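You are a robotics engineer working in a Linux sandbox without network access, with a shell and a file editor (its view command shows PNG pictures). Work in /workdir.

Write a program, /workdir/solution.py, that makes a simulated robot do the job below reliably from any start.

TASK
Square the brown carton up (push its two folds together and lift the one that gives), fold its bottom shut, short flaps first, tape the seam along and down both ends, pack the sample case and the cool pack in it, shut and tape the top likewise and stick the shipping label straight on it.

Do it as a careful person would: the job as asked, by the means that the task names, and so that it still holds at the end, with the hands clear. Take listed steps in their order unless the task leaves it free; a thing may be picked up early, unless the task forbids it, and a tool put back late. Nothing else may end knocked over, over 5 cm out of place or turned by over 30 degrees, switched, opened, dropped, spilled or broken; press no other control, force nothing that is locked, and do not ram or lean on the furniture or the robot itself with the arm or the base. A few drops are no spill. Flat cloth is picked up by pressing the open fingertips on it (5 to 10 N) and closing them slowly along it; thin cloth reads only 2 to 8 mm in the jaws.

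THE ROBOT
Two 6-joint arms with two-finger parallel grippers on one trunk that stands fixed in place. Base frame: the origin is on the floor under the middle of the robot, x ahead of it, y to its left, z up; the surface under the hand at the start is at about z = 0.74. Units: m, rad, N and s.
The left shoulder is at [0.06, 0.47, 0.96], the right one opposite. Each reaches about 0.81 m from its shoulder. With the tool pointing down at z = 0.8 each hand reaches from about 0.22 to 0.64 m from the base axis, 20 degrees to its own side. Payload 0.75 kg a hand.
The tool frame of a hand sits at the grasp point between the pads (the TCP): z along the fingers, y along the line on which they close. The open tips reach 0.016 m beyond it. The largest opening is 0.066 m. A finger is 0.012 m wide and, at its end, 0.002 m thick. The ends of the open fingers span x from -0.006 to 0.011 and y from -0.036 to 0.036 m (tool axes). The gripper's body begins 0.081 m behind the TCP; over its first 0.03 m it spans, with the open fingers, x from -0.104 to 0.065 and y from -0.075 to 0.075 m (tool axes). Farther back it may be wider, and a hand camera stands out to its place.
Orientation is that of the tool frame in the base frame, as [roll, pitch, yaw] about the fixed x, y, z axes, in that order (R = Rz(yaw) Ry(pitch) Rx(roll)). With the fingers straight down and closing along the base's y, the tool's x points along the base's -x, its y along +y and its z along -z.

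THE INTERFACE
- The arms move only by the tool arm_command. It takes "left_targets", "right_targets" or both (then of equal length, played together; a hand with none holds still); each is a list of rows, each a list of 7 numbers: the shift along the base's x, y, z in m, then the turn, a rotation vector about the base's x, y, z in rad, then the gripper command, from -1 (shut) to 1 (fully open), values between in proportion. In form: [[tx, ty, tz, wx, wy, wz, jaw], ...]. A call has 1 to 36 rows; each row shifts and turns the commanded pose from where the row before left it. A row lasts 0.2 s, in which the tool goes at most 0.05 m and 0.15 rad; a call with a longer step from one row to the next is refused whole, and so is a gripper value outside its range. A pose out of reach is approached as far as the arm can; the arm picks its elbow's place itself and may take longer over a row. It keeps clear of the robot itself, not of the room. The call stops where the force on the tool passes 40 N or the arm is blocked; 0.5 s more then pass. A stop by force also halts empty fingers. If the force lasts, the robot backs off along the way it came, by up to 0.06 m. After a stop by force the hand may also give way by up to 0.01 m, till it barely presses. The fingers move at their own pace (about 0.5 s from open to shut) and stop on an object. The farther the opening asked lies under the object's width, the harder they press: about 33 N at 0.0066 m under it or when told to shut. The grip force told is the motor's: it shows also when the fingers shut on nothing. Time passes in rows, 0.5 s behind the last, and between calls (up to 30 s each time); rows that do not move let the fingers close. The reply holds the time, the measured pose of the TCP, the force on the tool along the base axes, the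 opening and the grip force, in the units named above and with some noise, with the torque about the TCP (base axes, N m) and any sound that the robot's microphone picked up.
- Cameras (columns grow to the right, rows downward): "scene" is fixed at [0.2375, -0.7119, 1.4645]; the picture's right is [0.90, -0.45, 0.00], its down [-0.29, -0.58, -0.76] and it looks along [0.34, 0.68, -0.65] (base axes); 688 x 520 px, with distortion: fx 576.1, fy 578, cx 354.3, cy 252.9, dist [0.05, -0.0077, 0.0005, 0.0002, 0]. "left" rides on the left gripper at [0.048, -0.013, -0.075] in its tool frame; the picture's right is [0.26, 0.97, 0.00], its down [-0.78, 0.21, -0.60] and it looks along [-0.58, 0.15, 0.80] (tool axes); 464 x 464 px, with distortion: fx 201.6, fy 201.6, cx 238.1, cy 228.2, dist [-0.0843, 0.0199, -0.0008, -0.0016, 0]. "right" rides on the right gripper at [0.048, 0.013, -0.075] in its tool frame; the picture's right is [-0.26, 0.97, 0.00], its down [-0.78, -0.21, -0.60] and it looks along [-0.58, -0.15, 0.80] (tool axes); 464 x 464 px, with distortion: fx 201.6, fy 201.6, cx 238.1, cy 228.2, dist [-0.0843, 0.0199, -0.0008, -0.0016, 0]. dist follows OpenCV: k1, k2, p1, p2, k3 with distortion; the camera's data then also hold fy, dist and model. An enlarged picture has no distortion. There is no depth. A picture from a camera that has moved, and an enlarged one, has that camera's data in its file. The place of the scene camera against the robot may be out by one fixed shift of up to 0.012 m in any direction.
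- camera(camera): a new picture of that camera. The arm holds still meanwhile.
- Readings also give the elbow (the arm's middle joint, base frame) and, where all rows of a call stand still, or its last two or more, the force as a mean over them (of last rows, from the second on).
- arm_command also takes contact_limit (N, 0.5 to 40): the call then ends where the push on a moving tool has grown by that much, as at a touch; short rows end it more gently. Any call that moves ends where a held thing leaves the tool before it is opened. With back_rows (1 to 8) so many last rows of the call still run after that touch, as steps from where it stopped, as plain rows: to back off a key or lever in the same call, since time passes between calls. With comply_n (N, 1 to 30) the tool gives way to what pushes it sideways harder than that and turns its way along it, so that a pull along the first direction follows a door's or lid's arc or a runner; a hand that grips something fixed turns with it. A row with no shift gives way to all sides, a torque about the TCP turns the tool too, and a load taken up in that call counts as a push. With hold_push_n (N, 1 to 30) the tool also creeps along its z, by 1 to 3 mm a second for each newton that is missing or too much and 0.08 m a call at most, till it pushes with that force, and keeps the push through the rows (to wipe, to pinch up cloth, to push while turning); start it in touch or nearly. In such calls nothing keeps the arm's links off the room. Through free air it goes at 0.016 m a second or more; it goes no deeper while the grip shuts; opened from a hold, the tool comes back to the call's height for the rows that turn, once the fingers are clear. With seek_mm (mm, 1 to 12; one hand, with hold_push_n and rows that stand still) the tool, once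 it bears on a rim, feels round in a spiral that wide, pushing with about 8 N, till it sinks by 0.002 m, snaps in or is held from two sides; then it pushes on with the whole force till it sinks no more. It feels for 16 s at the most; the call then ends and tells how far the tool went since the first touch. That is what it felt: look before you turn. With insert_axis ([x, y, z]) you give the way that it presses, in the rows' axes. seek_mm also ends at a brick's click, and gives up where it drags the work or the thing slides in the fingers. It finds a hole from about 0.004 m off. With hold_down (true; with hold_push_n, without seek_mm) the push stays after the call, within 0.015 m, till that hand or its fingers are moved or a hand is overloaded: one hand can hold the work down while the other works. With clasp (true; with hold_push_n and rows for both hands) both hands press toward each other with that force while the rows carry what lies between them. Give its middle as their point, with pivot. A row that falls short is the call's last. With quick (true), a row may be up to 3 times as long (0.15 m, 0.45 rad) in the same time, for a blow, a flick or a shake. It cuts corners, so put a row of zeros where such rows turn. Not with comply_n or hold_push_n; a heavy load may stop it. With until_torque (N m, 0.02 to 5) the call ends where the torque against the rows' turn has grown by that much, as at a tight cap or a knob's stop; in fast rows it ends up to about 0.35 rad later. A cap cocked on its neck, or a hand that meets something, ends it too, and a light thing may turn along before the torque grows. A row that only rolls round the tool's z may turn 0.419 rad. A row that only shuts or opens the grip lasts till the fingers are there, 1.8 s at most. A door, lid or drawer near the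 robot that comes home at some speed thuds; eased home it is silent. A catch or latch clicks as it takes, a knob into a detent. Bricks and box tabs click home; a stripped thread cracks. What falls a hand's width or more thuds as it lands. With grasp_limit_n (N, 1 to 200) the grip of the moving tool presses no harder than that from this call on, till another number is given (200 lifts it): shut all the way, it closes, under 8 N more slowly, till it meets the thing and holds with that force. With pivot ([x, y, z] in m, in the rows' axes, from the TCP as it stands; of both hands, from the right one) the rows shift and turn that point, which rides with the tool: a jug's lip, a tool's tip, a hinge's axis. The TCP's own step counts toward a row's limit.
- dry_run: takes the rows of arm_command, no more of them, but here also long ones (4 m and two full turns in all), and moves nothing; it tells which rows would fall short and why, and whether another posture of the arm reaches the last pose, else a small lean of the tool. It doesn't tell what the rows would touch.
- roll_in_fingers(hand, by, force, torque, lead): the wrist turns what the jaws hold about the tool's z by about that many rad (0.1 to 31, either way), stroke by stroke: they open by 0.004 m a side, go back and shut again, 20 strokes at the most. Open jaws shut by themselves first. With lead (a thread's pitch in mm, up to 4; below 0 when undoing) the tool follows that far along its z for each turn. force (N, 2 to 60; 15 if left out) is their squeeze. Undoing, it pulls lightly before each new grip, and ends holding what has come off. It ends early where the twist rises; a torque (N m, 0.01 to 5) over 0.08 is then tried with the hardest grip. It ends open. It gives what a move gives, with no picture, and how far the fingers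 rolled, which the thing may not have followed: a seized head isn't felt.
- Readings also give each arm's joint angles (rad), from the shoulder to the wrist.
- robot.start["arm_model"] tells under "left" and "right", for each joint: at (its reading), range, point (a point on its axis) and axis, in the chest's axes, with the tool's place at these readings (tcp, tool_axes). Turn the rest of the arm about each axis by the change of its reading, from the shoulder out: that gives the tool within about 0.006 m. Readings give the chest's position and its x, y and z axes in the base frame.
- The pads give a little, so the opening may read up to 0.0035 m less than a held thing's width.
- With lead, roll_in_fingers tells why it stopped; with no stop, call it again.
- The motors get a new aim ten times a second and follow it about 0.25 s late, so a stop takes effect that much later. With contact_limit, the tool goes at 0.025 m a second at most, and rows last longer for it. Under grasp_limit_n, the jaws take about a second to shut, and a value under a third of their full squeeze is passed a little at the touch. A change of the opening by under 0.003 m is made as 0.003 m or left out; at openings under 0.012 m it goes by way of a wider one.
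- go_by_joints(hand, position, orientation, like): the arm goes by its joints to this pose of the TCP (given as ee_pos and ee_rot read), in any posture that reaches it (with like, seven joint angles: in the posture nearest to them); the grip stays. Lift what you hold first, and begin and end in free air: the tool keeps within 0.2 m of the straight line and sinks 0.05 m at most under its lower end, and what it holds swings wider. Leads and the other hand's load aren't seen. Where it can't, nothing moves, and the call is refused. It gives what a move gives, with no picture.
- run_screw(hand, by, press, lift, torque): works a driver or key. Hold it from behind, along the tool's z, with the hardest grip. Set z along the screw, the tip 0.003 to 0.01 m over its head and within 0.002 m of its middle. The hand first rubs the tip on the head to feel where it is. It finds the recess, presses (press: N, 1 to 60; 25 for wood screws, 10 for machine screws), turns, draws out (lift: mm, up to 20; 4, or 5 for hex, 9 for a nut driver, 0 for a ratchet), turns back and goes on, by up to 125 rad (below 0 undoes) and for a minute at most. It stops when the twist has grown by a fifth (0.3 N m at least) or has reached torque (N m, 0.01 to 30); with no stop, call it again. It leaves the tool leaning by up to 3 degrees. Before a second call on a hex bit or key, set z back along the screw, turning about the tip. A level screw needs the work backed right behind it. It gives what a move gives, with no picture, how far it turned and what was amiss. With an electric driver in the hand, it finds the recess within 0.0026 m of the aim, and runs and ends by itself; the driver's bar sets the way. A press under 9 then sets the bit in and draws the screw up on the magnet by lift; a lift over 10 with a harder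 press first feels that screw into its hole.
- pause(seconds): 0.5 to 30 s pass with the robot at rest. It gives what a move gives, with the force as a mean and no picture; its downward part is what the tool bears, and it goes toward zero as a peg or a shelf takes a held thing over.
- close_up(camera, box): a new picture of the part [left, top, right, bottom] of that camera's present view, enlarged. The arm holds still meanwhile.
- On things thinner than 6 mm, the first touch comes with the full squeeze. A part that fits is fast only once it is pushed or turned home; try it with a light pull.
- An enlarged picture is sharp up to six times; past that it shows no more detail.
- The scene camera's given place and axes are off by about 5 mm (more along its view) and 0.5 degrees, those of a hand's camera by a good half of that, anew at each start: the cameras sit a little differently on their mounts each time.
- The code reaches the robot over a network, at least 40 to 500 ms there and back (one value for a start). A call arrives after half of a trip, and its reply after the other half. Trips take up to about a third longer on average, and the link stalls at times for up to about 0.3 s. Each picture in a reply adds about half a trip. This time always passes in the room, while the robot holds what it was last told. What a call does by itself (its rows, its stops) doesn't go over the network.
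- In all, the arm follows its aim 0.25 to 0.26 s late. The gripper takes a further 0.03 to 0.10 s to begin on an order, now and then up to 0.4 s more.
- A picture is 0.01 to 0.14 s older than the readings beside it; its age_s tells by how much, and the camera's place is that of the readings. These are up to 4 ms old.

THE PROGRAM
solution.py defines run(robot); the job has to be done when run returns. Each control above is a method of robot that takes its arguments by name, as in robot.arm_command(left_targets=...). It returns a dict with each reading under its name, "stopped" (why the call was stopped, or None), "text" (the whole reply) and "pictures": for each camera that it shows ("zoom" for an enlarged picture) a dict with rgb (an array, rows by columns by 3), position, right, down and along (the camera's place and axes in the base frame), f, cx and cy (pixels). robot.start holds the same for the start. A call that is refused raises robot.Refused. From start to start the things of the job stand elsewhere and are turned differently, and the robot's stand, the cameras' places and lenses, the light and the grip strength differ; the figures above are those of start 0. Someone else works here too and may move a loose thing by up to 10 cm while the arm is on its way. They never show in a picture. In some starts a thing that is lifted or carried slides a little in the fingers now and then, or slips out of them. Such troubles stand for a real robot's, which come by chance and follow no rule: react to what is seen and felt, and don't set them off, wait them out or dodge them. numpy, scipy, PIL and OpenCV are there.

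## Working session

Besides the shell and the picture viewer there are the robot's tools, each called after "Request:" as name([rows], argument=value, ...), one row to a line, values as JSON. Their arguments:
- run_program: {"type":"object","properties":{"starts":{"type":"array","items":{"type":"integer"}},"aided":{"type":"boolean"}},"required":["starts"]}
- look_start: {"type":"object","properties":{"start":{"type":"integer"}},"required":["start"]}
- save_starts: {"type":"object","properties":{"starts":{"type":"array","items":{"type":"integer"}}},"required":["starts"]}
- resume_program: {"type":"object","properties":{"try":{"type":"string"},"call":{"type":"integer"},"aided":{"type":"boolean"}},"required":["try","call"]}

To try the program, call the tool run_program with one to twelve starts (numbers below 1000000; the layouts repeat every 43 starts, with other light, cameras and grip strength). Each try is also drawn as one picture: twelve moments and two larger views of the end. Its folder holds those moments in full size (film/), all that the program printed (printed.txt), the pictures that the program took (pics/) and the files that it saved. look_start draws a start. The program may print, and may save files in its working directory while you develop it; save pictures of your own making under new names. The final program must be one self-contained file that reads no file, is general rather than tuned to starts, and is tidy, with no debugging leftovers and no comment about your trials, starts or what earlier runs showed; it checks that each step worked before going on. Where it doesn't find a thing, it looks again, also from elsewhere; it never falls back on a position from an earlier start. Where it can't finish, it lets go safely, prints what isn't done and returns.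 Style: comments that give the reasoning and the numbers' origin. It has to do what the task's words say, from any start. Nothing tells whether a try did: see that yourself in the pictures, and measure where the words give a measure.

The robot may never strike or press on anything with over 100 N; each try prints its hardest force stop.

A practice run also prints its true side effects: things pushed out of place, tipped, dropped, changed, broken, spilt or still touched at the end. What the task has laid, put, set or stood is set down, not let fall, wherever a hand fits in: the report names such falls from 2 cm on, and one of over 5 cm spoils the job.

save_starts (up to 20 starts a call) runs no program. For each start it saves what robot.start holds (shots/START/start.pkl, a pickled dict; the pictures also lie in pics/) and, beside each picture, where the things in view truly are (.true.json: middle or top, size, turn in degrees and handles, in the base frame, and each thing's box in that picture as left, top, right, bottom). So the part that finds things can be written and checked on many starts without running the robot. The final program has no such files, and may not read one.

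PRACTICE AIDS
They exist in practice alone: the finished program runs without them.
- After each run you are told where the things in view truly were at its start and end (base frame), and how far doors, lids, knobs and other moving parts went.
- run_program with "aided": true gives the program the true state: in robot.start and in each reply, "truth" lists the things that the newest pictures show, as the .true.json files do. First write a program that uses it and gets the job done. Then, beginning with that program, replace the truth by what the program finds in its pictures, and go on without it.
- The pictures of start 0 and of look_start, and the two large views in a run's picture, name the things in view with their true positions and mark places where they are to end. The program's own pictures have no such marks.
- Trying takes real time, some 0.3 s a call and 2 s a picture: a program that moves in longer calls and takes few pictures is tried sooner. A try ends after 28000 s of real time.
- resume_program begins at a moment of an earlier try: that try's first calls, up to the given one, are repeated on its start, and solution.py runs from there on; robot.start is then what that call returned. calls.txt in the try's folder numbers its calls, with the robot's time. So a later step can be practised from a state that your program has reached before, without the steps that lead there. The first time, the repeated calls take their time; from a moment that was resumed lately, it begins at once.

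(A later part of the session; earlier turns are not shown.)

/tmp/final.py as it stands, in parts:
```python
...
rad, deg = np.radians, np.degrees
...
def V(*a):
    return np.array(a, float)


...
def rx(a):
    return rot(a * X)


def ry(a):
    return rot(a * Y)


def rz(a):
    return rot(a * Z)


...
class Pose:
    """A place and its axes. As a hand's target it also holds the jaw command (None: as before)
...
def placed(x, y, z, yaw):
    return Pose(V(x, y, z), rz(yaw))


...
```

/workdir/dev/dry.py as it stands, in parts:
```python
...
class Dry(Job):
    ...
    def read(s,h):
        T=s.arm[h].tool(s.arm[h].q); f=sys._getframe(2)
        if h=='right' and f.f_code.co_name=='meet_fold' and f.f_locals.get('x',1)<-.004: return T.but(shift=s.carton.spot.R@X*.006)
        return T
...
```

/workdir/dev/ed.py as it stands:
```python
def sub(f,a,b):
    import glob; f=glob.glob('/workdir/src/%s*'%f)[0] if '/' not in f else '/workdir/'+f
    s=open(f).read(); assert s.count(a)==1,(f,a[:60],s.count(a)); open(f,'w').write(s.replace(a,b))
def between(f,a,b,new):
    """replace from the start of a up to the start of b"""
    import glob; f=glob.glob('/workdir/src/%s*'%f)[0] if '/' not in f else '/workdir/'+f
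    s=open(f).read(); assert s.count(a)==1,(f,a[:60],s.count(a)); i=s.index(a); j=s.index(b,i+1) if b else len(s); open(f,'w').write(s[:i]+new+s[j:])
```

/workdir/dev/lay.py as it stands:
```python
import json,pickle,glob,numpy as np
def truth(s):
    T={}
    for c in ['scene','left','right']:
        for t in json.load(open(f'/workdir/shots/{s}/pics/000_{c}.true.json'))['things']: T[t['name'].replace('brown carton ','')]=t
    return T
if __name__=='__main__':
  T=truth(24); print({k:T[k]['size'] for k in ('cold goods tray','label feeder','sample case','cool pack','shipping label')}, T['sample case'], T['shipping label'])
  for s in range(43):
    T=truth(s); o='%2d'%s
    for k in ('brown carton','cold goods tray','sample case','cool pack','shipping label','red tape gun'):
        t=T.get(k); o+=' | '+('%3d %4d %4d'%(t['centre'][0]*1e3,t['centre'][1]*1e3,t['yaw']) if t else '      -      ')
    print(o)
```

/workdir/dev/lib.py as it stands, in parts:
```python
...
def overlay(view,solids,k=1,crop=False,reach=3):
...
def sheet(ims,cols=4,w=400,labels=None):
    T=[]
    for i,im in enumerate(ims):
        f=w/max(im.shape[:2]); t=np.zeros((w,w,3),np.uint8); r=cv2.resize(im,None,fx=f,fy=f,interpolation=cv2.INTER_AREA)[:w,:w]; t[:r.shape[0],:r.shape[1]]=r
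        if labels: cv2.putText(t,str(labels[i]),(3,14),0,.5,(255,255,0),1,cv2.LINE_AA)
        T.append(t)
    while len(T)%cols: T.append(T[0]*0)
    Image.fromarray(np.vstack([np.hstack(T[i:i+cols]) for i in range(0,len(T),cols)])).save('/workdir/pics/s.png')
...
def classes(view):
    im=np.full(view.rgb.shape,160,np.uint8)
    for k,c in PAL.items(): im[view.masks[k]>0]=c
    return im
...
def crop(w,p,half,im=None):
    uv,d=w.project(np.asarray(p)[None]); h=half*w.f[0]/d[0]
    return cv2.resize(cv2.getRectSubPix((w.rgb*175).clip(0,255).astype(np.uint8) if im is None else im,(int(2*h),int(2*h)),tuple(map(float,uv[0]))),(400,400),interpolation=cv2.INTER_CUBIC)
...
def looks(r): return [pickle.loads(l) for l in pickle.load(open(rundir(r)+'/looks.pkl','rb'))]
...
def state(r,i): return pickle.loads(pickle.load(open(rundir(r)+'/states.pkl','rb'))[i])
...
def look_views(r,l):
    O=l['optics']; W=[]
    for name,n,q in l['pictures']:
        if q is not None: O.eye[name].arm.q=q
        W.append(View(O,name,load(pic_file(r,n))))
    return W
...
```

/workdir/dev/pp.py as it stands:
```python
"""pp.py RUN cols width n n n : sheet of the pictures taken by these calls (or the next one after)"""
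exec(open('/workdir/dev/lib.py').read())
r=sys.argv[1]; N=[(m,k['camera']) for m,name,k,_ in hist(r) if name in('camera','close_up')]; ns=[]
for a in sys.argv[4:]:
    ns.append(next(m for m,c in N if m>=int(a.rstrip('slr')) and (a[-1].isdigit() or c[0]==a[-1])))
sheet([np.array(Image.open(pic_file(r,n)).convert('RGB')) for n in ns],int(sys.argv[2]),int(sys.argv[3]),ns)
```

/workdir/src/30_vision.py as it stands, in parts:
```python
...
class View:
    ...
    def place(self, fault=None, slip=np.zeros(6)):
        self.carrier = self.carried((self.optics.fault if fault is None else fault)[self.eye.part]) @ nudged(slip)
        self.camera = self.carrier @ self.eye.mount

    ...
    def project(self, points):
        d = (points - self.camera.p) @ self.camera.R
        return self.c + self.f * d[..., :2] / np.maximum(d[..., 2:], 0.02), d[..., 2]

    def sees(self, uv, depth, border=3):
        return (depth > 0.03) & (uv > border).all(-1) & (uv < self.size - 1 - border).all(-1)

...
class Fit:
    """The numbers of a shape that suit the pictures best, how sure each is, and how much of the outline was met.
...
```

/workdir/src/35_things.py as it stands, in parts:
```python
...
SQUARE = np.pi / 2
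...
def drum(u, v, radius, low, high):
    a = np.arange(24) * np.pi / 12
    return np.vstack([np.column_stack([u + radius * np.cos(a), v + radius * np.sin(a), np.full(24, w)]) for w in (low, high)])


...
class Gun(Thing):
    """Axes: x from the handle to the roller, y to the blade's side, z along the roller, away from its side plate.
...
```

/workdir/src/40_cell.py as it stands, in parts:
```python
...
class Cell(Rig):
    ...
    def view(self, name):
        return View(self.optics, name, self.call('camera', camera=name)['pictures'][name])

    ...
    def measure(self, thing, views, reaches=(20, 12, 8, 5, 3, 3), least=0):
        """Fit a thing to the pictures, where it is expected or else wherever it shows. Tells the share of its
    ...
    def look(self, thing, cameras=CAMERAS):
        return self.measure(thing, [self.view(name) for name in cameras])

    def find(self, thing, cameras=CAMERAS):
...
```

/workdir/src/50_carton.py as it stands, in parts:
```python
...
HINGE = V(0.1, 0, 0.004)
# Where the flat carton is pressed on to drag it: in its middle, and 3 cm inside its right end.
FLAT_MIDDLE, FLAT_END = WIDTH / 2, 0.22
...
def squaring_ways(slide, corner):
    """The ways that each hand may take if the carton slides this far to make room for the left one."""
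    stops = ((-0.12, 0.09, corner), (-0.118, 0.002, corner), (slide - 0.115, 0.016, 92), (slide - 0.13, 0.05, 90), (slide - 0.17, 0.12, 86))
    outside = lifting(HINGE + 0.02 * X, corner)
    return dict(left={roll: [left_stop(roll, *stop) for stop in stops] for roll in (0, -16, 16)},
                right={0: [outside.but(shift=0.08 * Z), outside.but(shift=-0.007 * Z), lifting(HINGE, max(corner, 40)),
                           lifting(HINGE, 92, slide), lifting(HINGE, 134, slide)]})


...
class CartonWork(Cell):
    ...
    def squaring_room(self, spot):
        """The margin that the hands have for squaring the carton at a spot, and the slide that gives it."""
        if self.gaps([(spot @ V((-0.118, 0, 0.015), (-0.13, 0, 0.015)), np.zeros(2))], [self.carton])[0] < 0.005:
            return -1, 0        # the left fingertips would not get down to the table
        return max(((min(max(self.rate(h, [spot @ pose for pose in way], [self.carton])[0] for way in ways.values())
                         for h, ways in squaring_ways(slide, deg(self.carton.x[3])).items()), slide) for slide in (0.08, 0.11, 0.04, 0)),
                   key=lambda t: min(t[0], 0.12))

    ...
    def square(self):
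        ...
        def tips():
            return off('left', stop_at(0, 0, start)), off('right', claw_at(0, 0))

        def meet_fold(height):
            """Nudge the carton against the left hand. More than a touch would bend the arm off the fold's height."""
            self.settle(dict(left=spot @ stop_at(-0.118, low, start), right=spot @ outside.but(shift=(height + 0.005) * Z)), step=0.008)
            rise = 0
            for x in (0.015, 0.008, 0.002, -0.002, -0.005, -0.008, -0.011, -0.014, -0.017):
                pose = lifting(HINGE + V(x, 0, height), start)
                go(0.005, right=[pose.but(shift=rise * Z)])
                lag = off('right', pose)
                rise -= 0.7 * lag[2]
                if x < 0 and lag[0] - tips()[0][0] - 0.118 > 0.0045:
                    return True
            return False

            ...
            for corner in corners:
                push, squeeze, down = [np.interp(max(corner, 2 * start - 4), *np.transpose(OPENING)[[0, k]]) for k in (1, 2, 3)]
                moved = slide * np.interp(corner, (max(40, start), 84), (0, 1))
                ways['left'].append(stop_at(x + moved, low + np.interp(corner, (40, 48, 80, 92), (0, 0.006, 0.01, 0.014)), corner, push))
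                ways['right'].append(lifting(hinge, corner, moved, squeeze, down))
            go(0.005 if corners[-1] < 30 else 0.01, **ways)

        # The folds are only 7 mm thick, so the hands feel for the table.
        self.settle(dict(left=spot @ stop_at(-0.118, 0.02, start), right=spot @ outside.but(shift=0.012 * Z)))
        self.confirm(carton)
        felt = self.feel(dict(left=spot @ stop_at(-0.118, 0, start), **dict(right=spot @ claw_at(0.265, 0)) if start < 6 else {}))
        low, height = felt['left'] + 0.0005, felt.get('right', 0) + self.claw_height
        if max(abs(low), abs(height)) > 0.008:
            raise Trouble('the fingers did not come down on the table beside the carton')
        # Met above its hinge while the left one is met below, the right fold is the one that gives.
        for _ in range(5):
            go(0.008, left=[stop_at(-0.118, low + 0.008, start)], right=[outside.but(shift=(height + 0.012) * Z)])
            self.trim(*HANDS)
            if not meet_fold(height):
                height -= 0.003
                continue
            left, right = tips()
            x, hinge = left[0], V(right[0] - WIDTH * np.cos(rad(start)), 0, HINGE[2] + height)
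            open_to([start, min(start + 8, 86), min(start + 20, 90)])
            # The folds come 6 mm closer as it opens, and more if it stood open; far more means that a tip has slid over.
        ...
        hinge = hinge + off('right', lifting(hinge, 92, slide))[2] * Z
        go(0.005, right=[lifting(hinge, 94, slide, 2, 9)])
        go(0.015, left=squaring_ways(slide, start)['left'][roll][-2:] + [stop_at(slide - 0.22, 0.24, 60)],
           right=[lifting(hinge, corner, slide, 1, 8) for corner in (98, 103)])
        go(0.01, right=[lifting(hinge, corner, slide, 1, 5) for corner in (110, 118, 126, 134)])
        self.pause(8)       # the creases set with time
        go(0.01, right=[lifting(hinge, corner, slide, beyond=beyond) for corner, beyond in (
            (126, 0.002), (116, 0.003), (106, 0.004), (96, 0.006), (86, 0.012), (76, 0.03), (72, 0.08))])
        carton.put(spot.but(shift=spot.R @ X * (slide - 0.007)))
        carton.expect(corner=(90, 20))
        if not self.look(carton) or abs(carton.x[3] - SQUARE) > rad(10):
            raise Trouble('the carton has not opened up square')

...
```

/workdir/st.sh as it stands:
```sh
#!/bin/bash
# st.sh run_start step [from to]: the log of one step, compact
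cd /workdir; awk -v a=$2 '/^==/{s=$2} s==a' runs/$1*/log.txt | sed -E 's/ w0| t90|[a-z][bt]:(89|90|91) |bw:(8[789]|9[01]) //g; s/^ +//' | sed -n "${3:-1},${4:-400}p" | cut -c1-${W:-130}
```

View /workdir/pics/s.png

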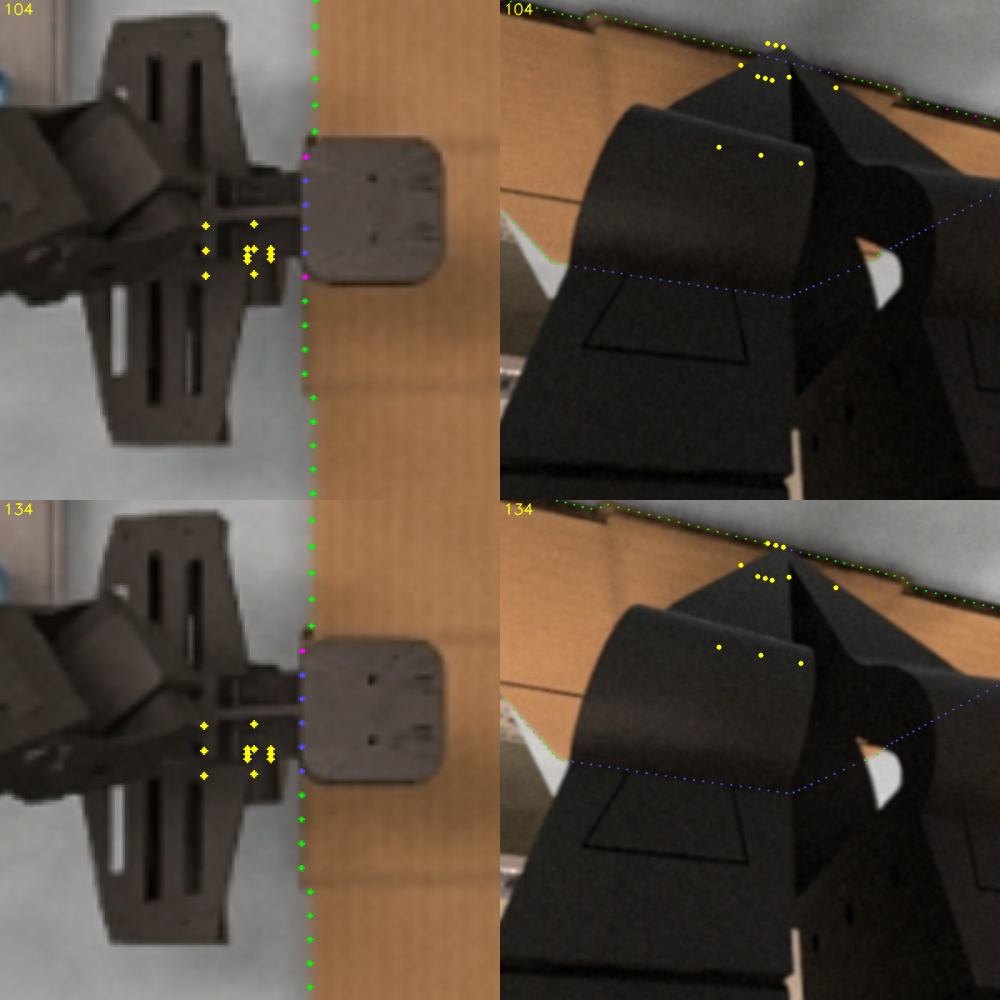

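```bash
cd /workdir; cat > /tmp/c.py <<'E'
exec(open('/workdir/dev/lib.py').read())
import re
for d in sorted(glob.glob('/workdir/runs/1[01][04]_*')+glob.glob('/workdir/runs/10[5679]_*')):
    try: t=open(d+'/log.txt').read()
    except: continue
    if '== 1 ' not in t: continue
    s=t.split('== 1 ')[1].split('== 2 ')[0]
    if "approach {'l'" not in s: continue
    s=s.split("approach {'l'")[1]
    L=[tuple(map(int,m)) for m in re.findall(r'\|l\[(-?\d+) (-?\d+) (\d+)\] e\[(-?\d+) (-?\d+) (-?\d+)\]',s)][:14]
    R=[tuple(map(int,m)) for m in re.findall(r'\|r\[(-?\d+) (-?\d+) (\d+)\] e\[(-?\d+) (-?\d+) (-?\d+)\]',s)][:14]
    if not L: continue
    st=state(d.split('/')[-1],1); e=st['optics'].eye['left']
    print(d[-13:],s[:12],min(l[2] for l in L),min(l[2] for l in R),(1e3*(e.mount.p-e.told.p)).round(1),(1e3*st['optics'].fault[6:12]).round(1))
E
python3 /tmp/c.py; grep -n -B1 -A8 'def tip_at' src/*.py
```

```text
109_start3087 : (0, 1), 'r 765 828 [ 3.1  2.2 -0.1] [ 5.4  2.7  0.5 -0.2  0.2  0.1]
110_start3097 : (0, 16), ' 759 769 [-0.2  3.9 -0.3] [-5.   1.8  0.6 -0.3  0.3  0.4]
110_start3099 : (0, 18), ' 758 767 [-0.1  1.5  0.1] [ 3.  -4.8  0.1  0.2  0.2  0.3]
110_start3100 : (0, 10), ' 758 767 [-1.1 -1.2  1.8] [-1.4  0.8 -0.2 -0.1 -0.1 -0. ]
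110_start3103 : (0, 16), ' 758 768 [2.2 2.6 1.5] [ 1.2 -1.7  0.3  0.4 -0.5  0.2]
110_start3104 : (0, 15), ' 757 768 [-2.3 -1.2  1.3] [  1.4 -11.4  -2.7   0.4   0.4   0.2]
110_start3111 : (0, 13), ' 759 767 [-4.  -0.5  3.7] [ 1.8 -1.8  1.2  0.1  0.5  0.2]
110_start3117 : (16, 2), ' 759 768 [ 0.8  0.5 -2.7] [-0.2  2.9  1.8 -0.3  0.2  0. ]
110_start3125 : (16, 8), ' 758 769 [ 0.1 -1.1 -0.9] [-4.3  4.4 -0.9  0.2  0.   0. ]
110_start3126 : (0, 18), ' 759 768 [-2.   0.5  2.5] [-7.8  7.   0.9 -0.3 -0.3  0.6]
110_start3130 : (0, 16), ' 759 768 [ 2.8  0.8 -2.1] [ 4.3  0.  -0.2  0.1  0.2  0.2]
110_start3131 : (0, 17), ' 758 768 [-2.  -0.3  2. ] [ 2.1  1.4 -0.2 -0.7 -0.8  0. ]
110_start3132 : (0, 18), ' 759 767 [ 0.1  3.5 -2.5] [-5.9  8.1 -1.8  0.4 -0.1  0.1]
114_start3139 : (0, 15), ' 758 768 [-2.6  1.8  0.1] [ 7.3 -0.5  0.2 -0.6 -1.5  0.3]
114_start3141 : (0, 17), ' 759 768 [-2.3  3.4  0.2] [-0.7 -1.4  0.5  0.4  0.1  0.1]
114_start3143 : (0, 14), ' 759 767 [ 1.5  1.6 -1.7] [-2.6  3.1  0.5  0.2 -0.3 -0.3]
114_start3144 : (-16, 11), 759 767 [-3.3  2.  -1.4] [-0.1  6.3 -0.9  0.2  0.4 -0.1]
114_start3146 : (0, 16), ' 758 768 [ 1.1  0.1 -1.1] [ 1.4 -2.  -0.4 -0.8  0.1 -0.1]
114_start3148 : (0, 16), ' 758 768 [-0.3  0.7 -3.1] [ 1.8 -1.   1.5 -0.2 -0.9 -0.4]
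114_start3150 : (0, 10), ' 758 769 [ 2.9 -4.  -1.7] [ 2.7 -4.5 -0.2  0.6  0.6 -0.2]
114_start3153 : (-16, 4),  760 766 [ 2.8  1.3 -2.8] [-1.3  4.7  1.2 -0.8  0.8 -0. ]
114_start3157 : (0, 18), ' 763 768 [ 0.9 -1.7  3.7] [-0.4  8.3  3.2  0.1 -0.3 -0.7]
114_start3159 : (-16, 1),  757 767 [-3.2 -2.5  4. ] [ 1.2 -5.1 -0.2  0.   0.9  0.2]
114_start3162 : (-16, 10), 758 768 [ 0.8 -0.9  0.7] [-2.5 -8.4  1.9 -1.2  0.3 -0. ]
114_start3170 : (0, 13), ' 758 768 [ 5.4 -1.5 -0.6] [-0.5 -2.8  1.1 -0.7 -0.9  0.7]
src/20_motion.py-17-
src/20_motion.py:18:def tip_at(p, R, jaw=SHUT, push=ZERO):
src/20_motion.py-19-    """The tool pose that has the fingertips at p."""
src/20_motion.py-20-    return Pose(p - TIP * R[:, 2], R, jaw, push)
src/20_motion.py-21-
src/20_motion.py-22-
src/20_motion.py-23-def leading_corner(R, normal):
src/20_motion.py-24-    """The corner of the fingertips that meets a surface first. They reach 9 mm toward the camera."""
src/20_motion.py-25-    return min((x * R[:, 0] for x in (-0.0012, 0.0088)), key=lambda corner: corner @ normal)
src/20_motion.py-26-
```

```bash
cd /workdir; W=150 ./st.sh 114_start3143 14 | head -48; python3 dev/pp.py 114_start3143 3 450 846s 1121s 1123r
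```

```text
== 14 tape the top (call 817, t 1783, real 1840)
[821] saw tape gun rs 0.94/202 [526 -473] -14 e[-2 -1 0] 0.2
approach {'r': (-15, 25)}
[822] mv |r[482 -480 816] e[-1 0 0] F[1 0 1] w50 C[391 -208 792] y177 bt:52 ft:53 lt:88 rt:87 
[824] saw tape gun rs 0.87/222 [526 -472] -14 e[-2 0 0] 0.2
[825] mv |r[482 -480 805] e[-1 -1 -2] F[0 1 2] w50 C[391 -208 792] y177 bt:52 ft:53 lt:88 rt:87 
[826] mv |r[482 -480 794] e[-1 0 -2] F[1 0 2] w50 C[391 -208 792] y177 bt:52 ft:53 lt:88 rt:87 
[827] mv |r[483 -479 784] e[0 0 -2] F[2 1 1] w50 C[391 -208 792] y177 bt:52 ft:53 lt:88 rt:87 
[828] mv |r[481 -480 774] e[-2 -1 -2] F[0 0 2] w50 C[391 -208 792] y177 bt:52 ft:53 lt:88 rt:87 
[829] mv |r[481 -480 764] e[-1 -1 -2] F[0 0 4] w50 C[391 -208 792] y177 bt:52 ft:53 lt:88 rt:87 
[830] mv |r[481 -479 763] e[-2 0 -3] F[-1 0 4] w50 C[391 -208 792] y177 bt:52 ft:53 lt:88 rt:87 
[831] mv |r[482 -479 764] e[-1 0 -2] F[-3 0 -1] w50 C[391 -208 792] y177 bt:52 ft:53 lt:88 rt:87 
[832] mv |r[484 -479 766] e[1 0 0] F[0 1 -3] w50 C[391 -208 792] y177 bt:52 ft:53 lt:88 rt:87 
[833] mv |r[484 -478 767] e[1 1 1] F[1 1 0] w22 C[391 -208 792] y177 bt:52 ft:53 lt:88 rt:87 
[834] mv est[273 -434 -86] s45 true[278 -422 -87] s45 o-17/-20 T0.19 w22 
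[835] mv est[275 -434 -43] s45 true[279 -422 -46] s45 o-17/-20 T0.23 w22 
[836] held 0.98/104 d[-4 0 3] [0 2 0] est[279 -426 -49] s45 true[279 -422 -46] s45 o-17/-18 T0.23 w22
[839] saw carton sl 0.98/204 [391 -133] -3 [91 86 86 51 52] e[-2 0 0] -0.1 | bt:52 ft:53 lt:88 rt:87 
approach {'l': (-28, 17)}
[840] mv |l[313 -124 914] e[0 0 0] F[-2 5 2] w66 C[391 -208 792] y177 bt:52 ft:53 lt:88 rt:87 
[841] mv |l[311 -124 861] e[-2 0 0] F[-1 -1 21] w66 C[391 -208 792] y177 
[843] saw carton sl 0.99/164 [391 -133] -3 [91 90 90 90 90] e[-3 1 0] -0.1 | 
[844] mv |l[311 -124 861] e[-2 0 0] F[-4 0 21] w66 C[391 -208 792] y177 
STOP 845 stopped in row 10 (right hand): the held thing left the tool; the commanded pose is now the measured one
Could not tape the top: stopped in row 10 (right hand): the held thing left the tool; the commanded pose is now the measured one.
RETRY 845 [0.25 0.18 0.18 0.08]
[845]  |l[311 -125 862] e[0 0 0] F[-2 4 5] w66 |r[579 -302 993] e[0 0 0] F[-2 1 0] C[391 -208 792] y177 
[860] saw carton slrlr 0.80/317 [392 -133] -3 [91 90 90 90 90] e[-1 1 0] -0.2 | bt:52 ft:53 lt:88 rt:87 
[860] saw carton slrlr 0.81/314 [392 -133] -3 [91 90 89 83 64] e[-1 1 0] -0.1 | bt:52 ft:53 lt:88 rt:87 
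[860] saw carton slrlr 0.82/317 [393 -132] -3 [91 90 89 85 64] e[-1 1 0] -0.1 | bt:52 ft:53 lt:88 rt:87 
[860] saw carton slrlr 0.86/337 [393 -133] -3 [91 90 94 52 54] e[-1 1 0] -0.2 | bt:52 ft:53 lt:88 rt:87 
MOVED tape gun [115 270]
[863] MISSED tape gun slr 0.00/0 0.38/65 0.38/67 0.38/67 0.32/37 0.33/38 0.33/38 
[867] MISSED tape gun rs 0.00/0 0.40/38 0.09/8 0.11/10 0.33/20 0.38/31 0.60/29 
[867] MISSED tape gun r 0.00/0 0.00/0 0.00/0 0.00/0 0.38/3 0.33/1 0.00/0 
[871] MISSED tape gun rs 0.00/0 0.16/25 0.15/21 0.19/30 0.32/34 0.32/34 0.36/28 
[871] MISSED tape gun r 0.00/0 0.19/4 0.19/4 0.21/13 0.42/17 0.14/3 0.19/6 
[878] MISSED tape gun lrs 0.00/0 0.37/79 0.36/77 0.36/78 0.39/59 0.40/59 0.40/59 
[878] MISSED tape gun l 0.00/0 0.31/22 0.31/22 0.28/17 0.28/11 0.28/11 0.42/19 
[878] MISSED tape gun r 0.00/0 0.46/32 0.48/34 0.35/28 0.25/16 0.27/17 0.49/27 
[885] MISSED tape gun lrs 0.00/0 0.11/13 0.10/11 0.37/43 0.41/35 0.41/35 0.40/37 
[885] MISSED tape gun l 0.00/0 0.47/9 0.40/8 0.64/14 0.58/15 0.59/16 0.81/13 
[885] MISSED tape gun r 0.00/0 0.00/0 0.00/0 0.00/0 0.00/0 0.00/0 0.29/6 
[892] MISSED tape gun lrs 0.00/0 0.34/43 0.23/27 0.11/13 0.30/26 0.28/22 0.45/34 
[892] MISSED tape gun l 0.00/0 0.42/14 0.25/7 0.27/10 0.25/6 0.58/11 0.59/10 
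[892] MISSED tape gun r 0.00/0 
[896] MISSED tape gun ls 0.00/0 0.40/46 0.40/46 0.17/23 0.31/24 0.31/24 0.58/32 
[896] MISSED tape gun l 0.00/0 0.29/6 0.40/14 0.36/4 0.64/7 0.40/8 0.40/4 
```

View /workdir/pics/s.png

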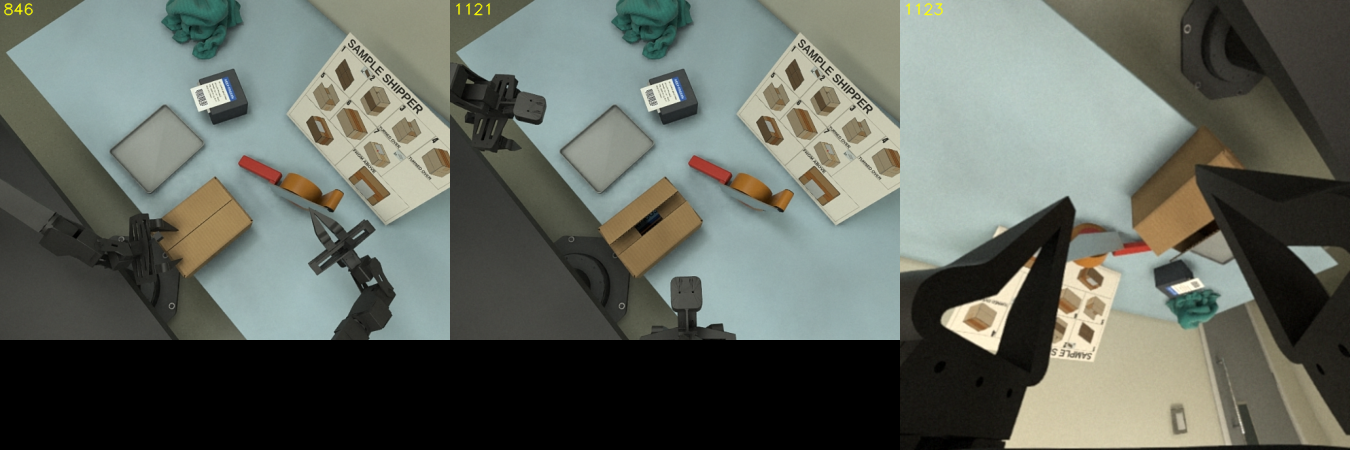

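```bash
cd /workdir; python3 - <<'E'
exec(open('/workdir/dev/ed.py').read())
sub('50',"""# Where the flat carton is pressed on""","""# Where the left fingertips come down: 9 mm clear of the left fold, as they reach 9 mm toward it.
STOP = -0.123
# Where the flat carton is pressed on""")
sub('50',"stops = ((-0.12, 0.09, corner), (-0.118, 0.002, corner), (slide - 0.115, 0.016, 92),","stops = ((STOP, 0.09, corner), (STOP, 0.002, corner), (STOP + slide, 0.016, 92),")
sub('50',"V((-0.118, 0, 0.015), (-0.13, 0, 0.015))","V((STOP, 0, 0.015), (STOP - 0.01, 0, 0.015))")
sub('50',"stop_at(-0.118, low, start)","stop_at(STOP, low, start)")
sub('50',"(0.015, 0.008, 0.002, -0.002, -0.005, -0.008, -0.011, -0.014, -0.017)","(0.015, 0.008, 0.002, *np.arange(-0.002, -0.024, -0.003))")
sub('50',"if x < 0 and lag[0] - tips()[0][0] - 0.118 > 0.0045:","if x < -0.004 and lag[0] - tips()[0][0] + STOP > 0.0045:")
sub('50',"stop_at(-0.118, 0.02, start)","stop_at(STOP, 0.02, start)")
sub('50',"stop_at(-0.118, 0, start)","stop_at(STOP, 0, start)")
sub('50',"stop_at(-0.118, low + 0.008, start)","stop_at(STOP, low + 0.008, start)")
sub('50',"(slide - 0.007)","(slide - 0.012)")
sub('50',"if max(abs(low), abs(height)) > 0.008:","if max(abs(low), abs(height)) > 0.009:")
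sub('40',"""        return self.measure(thing, [self.view(name) for name in cameras])
""","""        \"\"\"Hands that are close to the carton see only scraps of it; then a clear picture of the scene decides.\"\"\"
        views = {name: self.view(name) for name in cameras}
        return self.measure(thing, list(views.values())) or thing is self.carton and self.measure(thing, [views['scene']], least=0.9)
""")
E
grep -n "self.look(\|self.find(\|self.confirm(" src/*.py | grep carton | grep "(" | grep -v scene | cut -c1-120 | head -30; grep -n "0.118" src/*.py
cat > /tmp/c.py <<'E'
exec(open('/workdir/dev/lib.py').read())
r='114_start3143'; ims=[];lab=[]
for l in looks(r):
  if l['n'] in (863,867,871,878,885) and l['thing'].name=='tape gun' and len(l['pictures'])>1:
    t=l['T']['red tape gun']; W=look_views(r,l)
    if l['n']==863: print(t)
    for w in W:
        w.place(); uv,d=w.project(V(*t['centre'])[None])
        if w.sees(uv,d)[0] and (w.eye.name!='scene' or l['n']==863): ims.append(crop(w,V(*t['centre']),.17)); ims.append(crop(w,V(*t['centre']),.17,classes(w))); lab+=[l['n'],w.eye.name]
sheet(ims[:12],4,330,lab)
E
python3 /tmp/c.py
```

```text
src/40_cell.py:261:                self.find(self.carton)
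src/50_carton.py:120:        self.confirm(carton)
src/50_carton.py:127:        self.find(carton)
src/50_carton.py:176:        self.confirm(carton)
src/50_carton.py:214:        if not self.look(carton) or abs(carton.x[3] - SQUARE) > rad(10):
src/50_carton.py:259:        self.confirm(carton)
src/50_carton.py:269:        if not self.look(carton):
src/50_carton.py:312:        self.find(carton)
src/60_flaps.py:73:        self.find(carton)
src/60_flaps.py:103:        self.find(carton)
src/60_flaps.py:161:        self.find(carton)
src/65_packing.py:105:            self.find(carton)
src/75_label.py:99:        self.find(self.carton)
src/75_label.py:112:            self.find(self.carton)
{'name': 'red tape gun', 'centre': [0.641, -0.202, 0.789], 'size': [0.307, 0.125, 0.058], 'yaw': -76.0, 'tilt': 90, 'foot_top_z': [0.676, 0.903], 'handles': [[0.618, -0.111, 0.772]]}
```

View /workdir/pics/s.png

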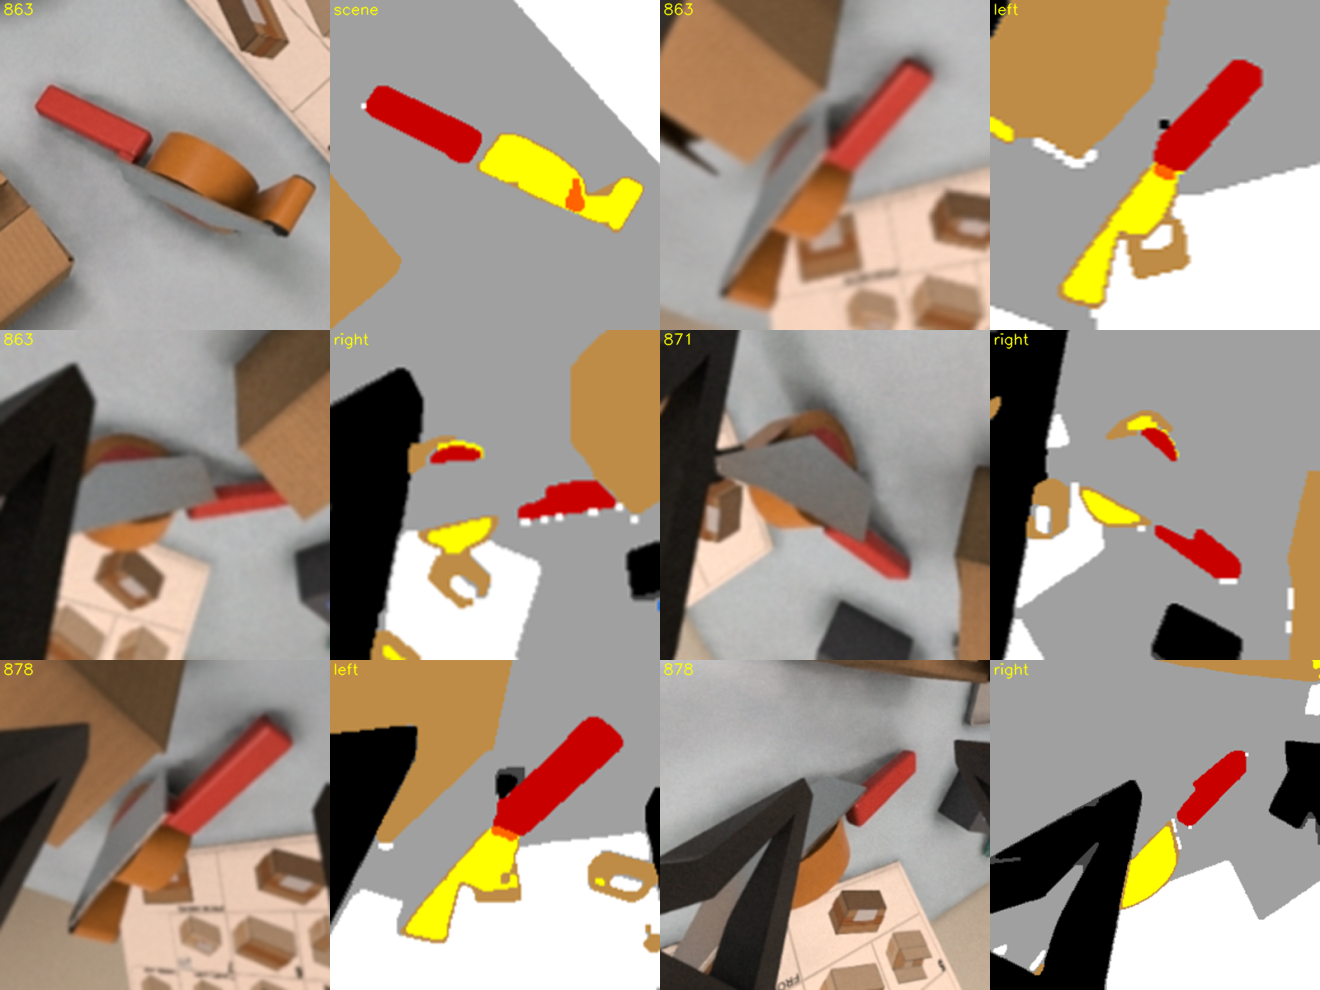

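```bash
cd /workdir; cat > /tmp/c.py <<'E'
exec(open('/workdir/dev/lib.py').read())
r='114_start3143'; ims=[];lab=[]
REST=Pose(V(0,-0.017,0.02),ry(rad(-22))@rx(-SQUARE))
BELLY=Pose(V(0,-0.017,0.017),ry(rad(-7))@rx(SQUARE))
H=Gun.solids[0]; U=Gun.uncovered[0]; RL=Gun.solids[2]; HUB=Gun.solids[1]
half=('roll',V(*[p for p in RL[1] if p[1]<0.0]))
roller=('roll',drum(*Gun.roller[:2],0.0124,-0.024,0.0245))
M={'h+r':[H,RL],'h+r+ro':[H,RL,roller],'h+half':[H,half],'h+half+ro':[H,half,roller]}
def shp(m,R): return lambda x:[(c,placed(x[0],x[1],Gun.level,x[2])@R@p) for c,p in m]
k=0
for l in looks(r):
  if 860<l['n']<930 and l['thing'].name=='tape gun' and len(l['pictures'])>1:
    t=l['T']['red tape gun']; W=look_views(r,l); a=rad(t['yaw'])
    x=np.r_[V(*t['centre'][:2])+(rz(a)@V(0,.017,0))[:2],a]; o=[]
    for n,m in M.items():
        f=Fit(shp(m,REST),x,Gun.loose[:3],W); o.append('%s %.2f/%d/%d %s'%(n,f.share,f.met,f.each_met,(1e3*(f.x-x)[:2]).round()))
        if n=='h+r+ro' and k<3:
            ims+=[overlay(w,shp(m,REST)(f.x),3,True) for w in W]; k+=1
    f=Fit(shp(M['h+r'],BELLY),x,Gun.loose[:3],W)
    print(l['n'],len(W),' | '.join(o),'belly %.2f'%f.share)
sheet(ims[:8],4,330)
E
python3 /tmp/c.py
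```

```text
863 3 h+r 0.67/97/36 [ 1. -0.] | h+r+ro 0.68/110/48 [ 2. -1.] | h+half 0.68/92/31 [ 2. -1.] | h+half+ro 0.69/106/44 [ 2. -2.] belly 0.50
867 2 h+r 0.72/58/28 [ 1. -0.] | h+r+ro 0.72/67/28 [ 2. -1.] | h+half 0.73/45/17 [ 2. -0.] | h+half+ro 0.73/54/26 [ 2. -2.] belly 0.63
871 2 h+r 0.63/74/28 [1. 0.] | h+r+ro 0.64/83/36 [ 1. -1.] | h+half 0.61/70/24 [1. 0.] | h+half+ro 0.63/80/33 [ 1. -1.] belly 0.47
878 3 h+r 0.68/132/40 [ 0. -0.] | h+r+ro 0.67/145/53 [ 0. -1.] | h+half 0.70/131/39 [ 0. -1.] | h+half+ro 0.69/145/53 [ 0. -1.] belly 0.40
885 3 h+r 0.76/81/36 [2. 0.] | h+r+ro 0.74/95/45 [ 2. -1.] | h+half 0.71/75/30 [ 2. -0.] | h+half+ro 0.70/88/43 [ 2. -1.] belly 0.65
892 3 h+r 0.72/79/33 [ 2. -1.] | h+r+ro 0.71/89/42 [ 2. -2.] | h+half 0.72/78/32 [ 2. -1.] | h+half+ro 0.69/87/41 [ 2. -2.] belly 0.51
896 2 h+r 0.66/67/26 [ 2. -0.] | h+r+ro 0.65/77/36 [ 2. -2.] | h+half 0.69/64/23 [ 2. -1.] | h+half+ro 0.69/75/34 [ 2. -2.] belly 0.55
900 2 h+r 0.61/75/29 [1. 0.] | h+r+ro 0.63/85/39 [ 1. -1.] | h+half 0.62/71/25 [1. 0.] | h+half+ro 0.64/82/36 [ 1. -1.] belly 0.40
904 2 h+r 0.61/60/24 [2. 0.] | h+r+ro 0.61/68/33 [ 2. -1.] | h+half 0.56/53/17 [2. 0.] | h+half+ro 0.57/61/26 [ 2. -1.] belly 0.44
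917 3 h+r 0.67/97/36 [ 3. -1.] | h+r+ro 0.68/110/48 [ 3. -2.] | h+half 0.68/92/31 [ 3. -1.] | h+half+ro 0.69/105/43 [ 3. -3.] belly 0.51
921 2 h+r 0.60/50/22 [ 3. -0.] | h+r+ro 0.57/62/29 [ 3. -2.] | h+half 0.64/49/21 [ 3. -1.] | h+half+ro 0.62/64/29 [ 3. -2.] belly 0.44
925 2 h+r 0.57/66/24 [ 2. -0.] | h+r+ro 0.57/76/34 [ 2. -2.] | h+half 0.51/58/16 [ 3. -0.] | h+half+ro 0.51/68/26 [ 3. -2.] belly 0.37
```

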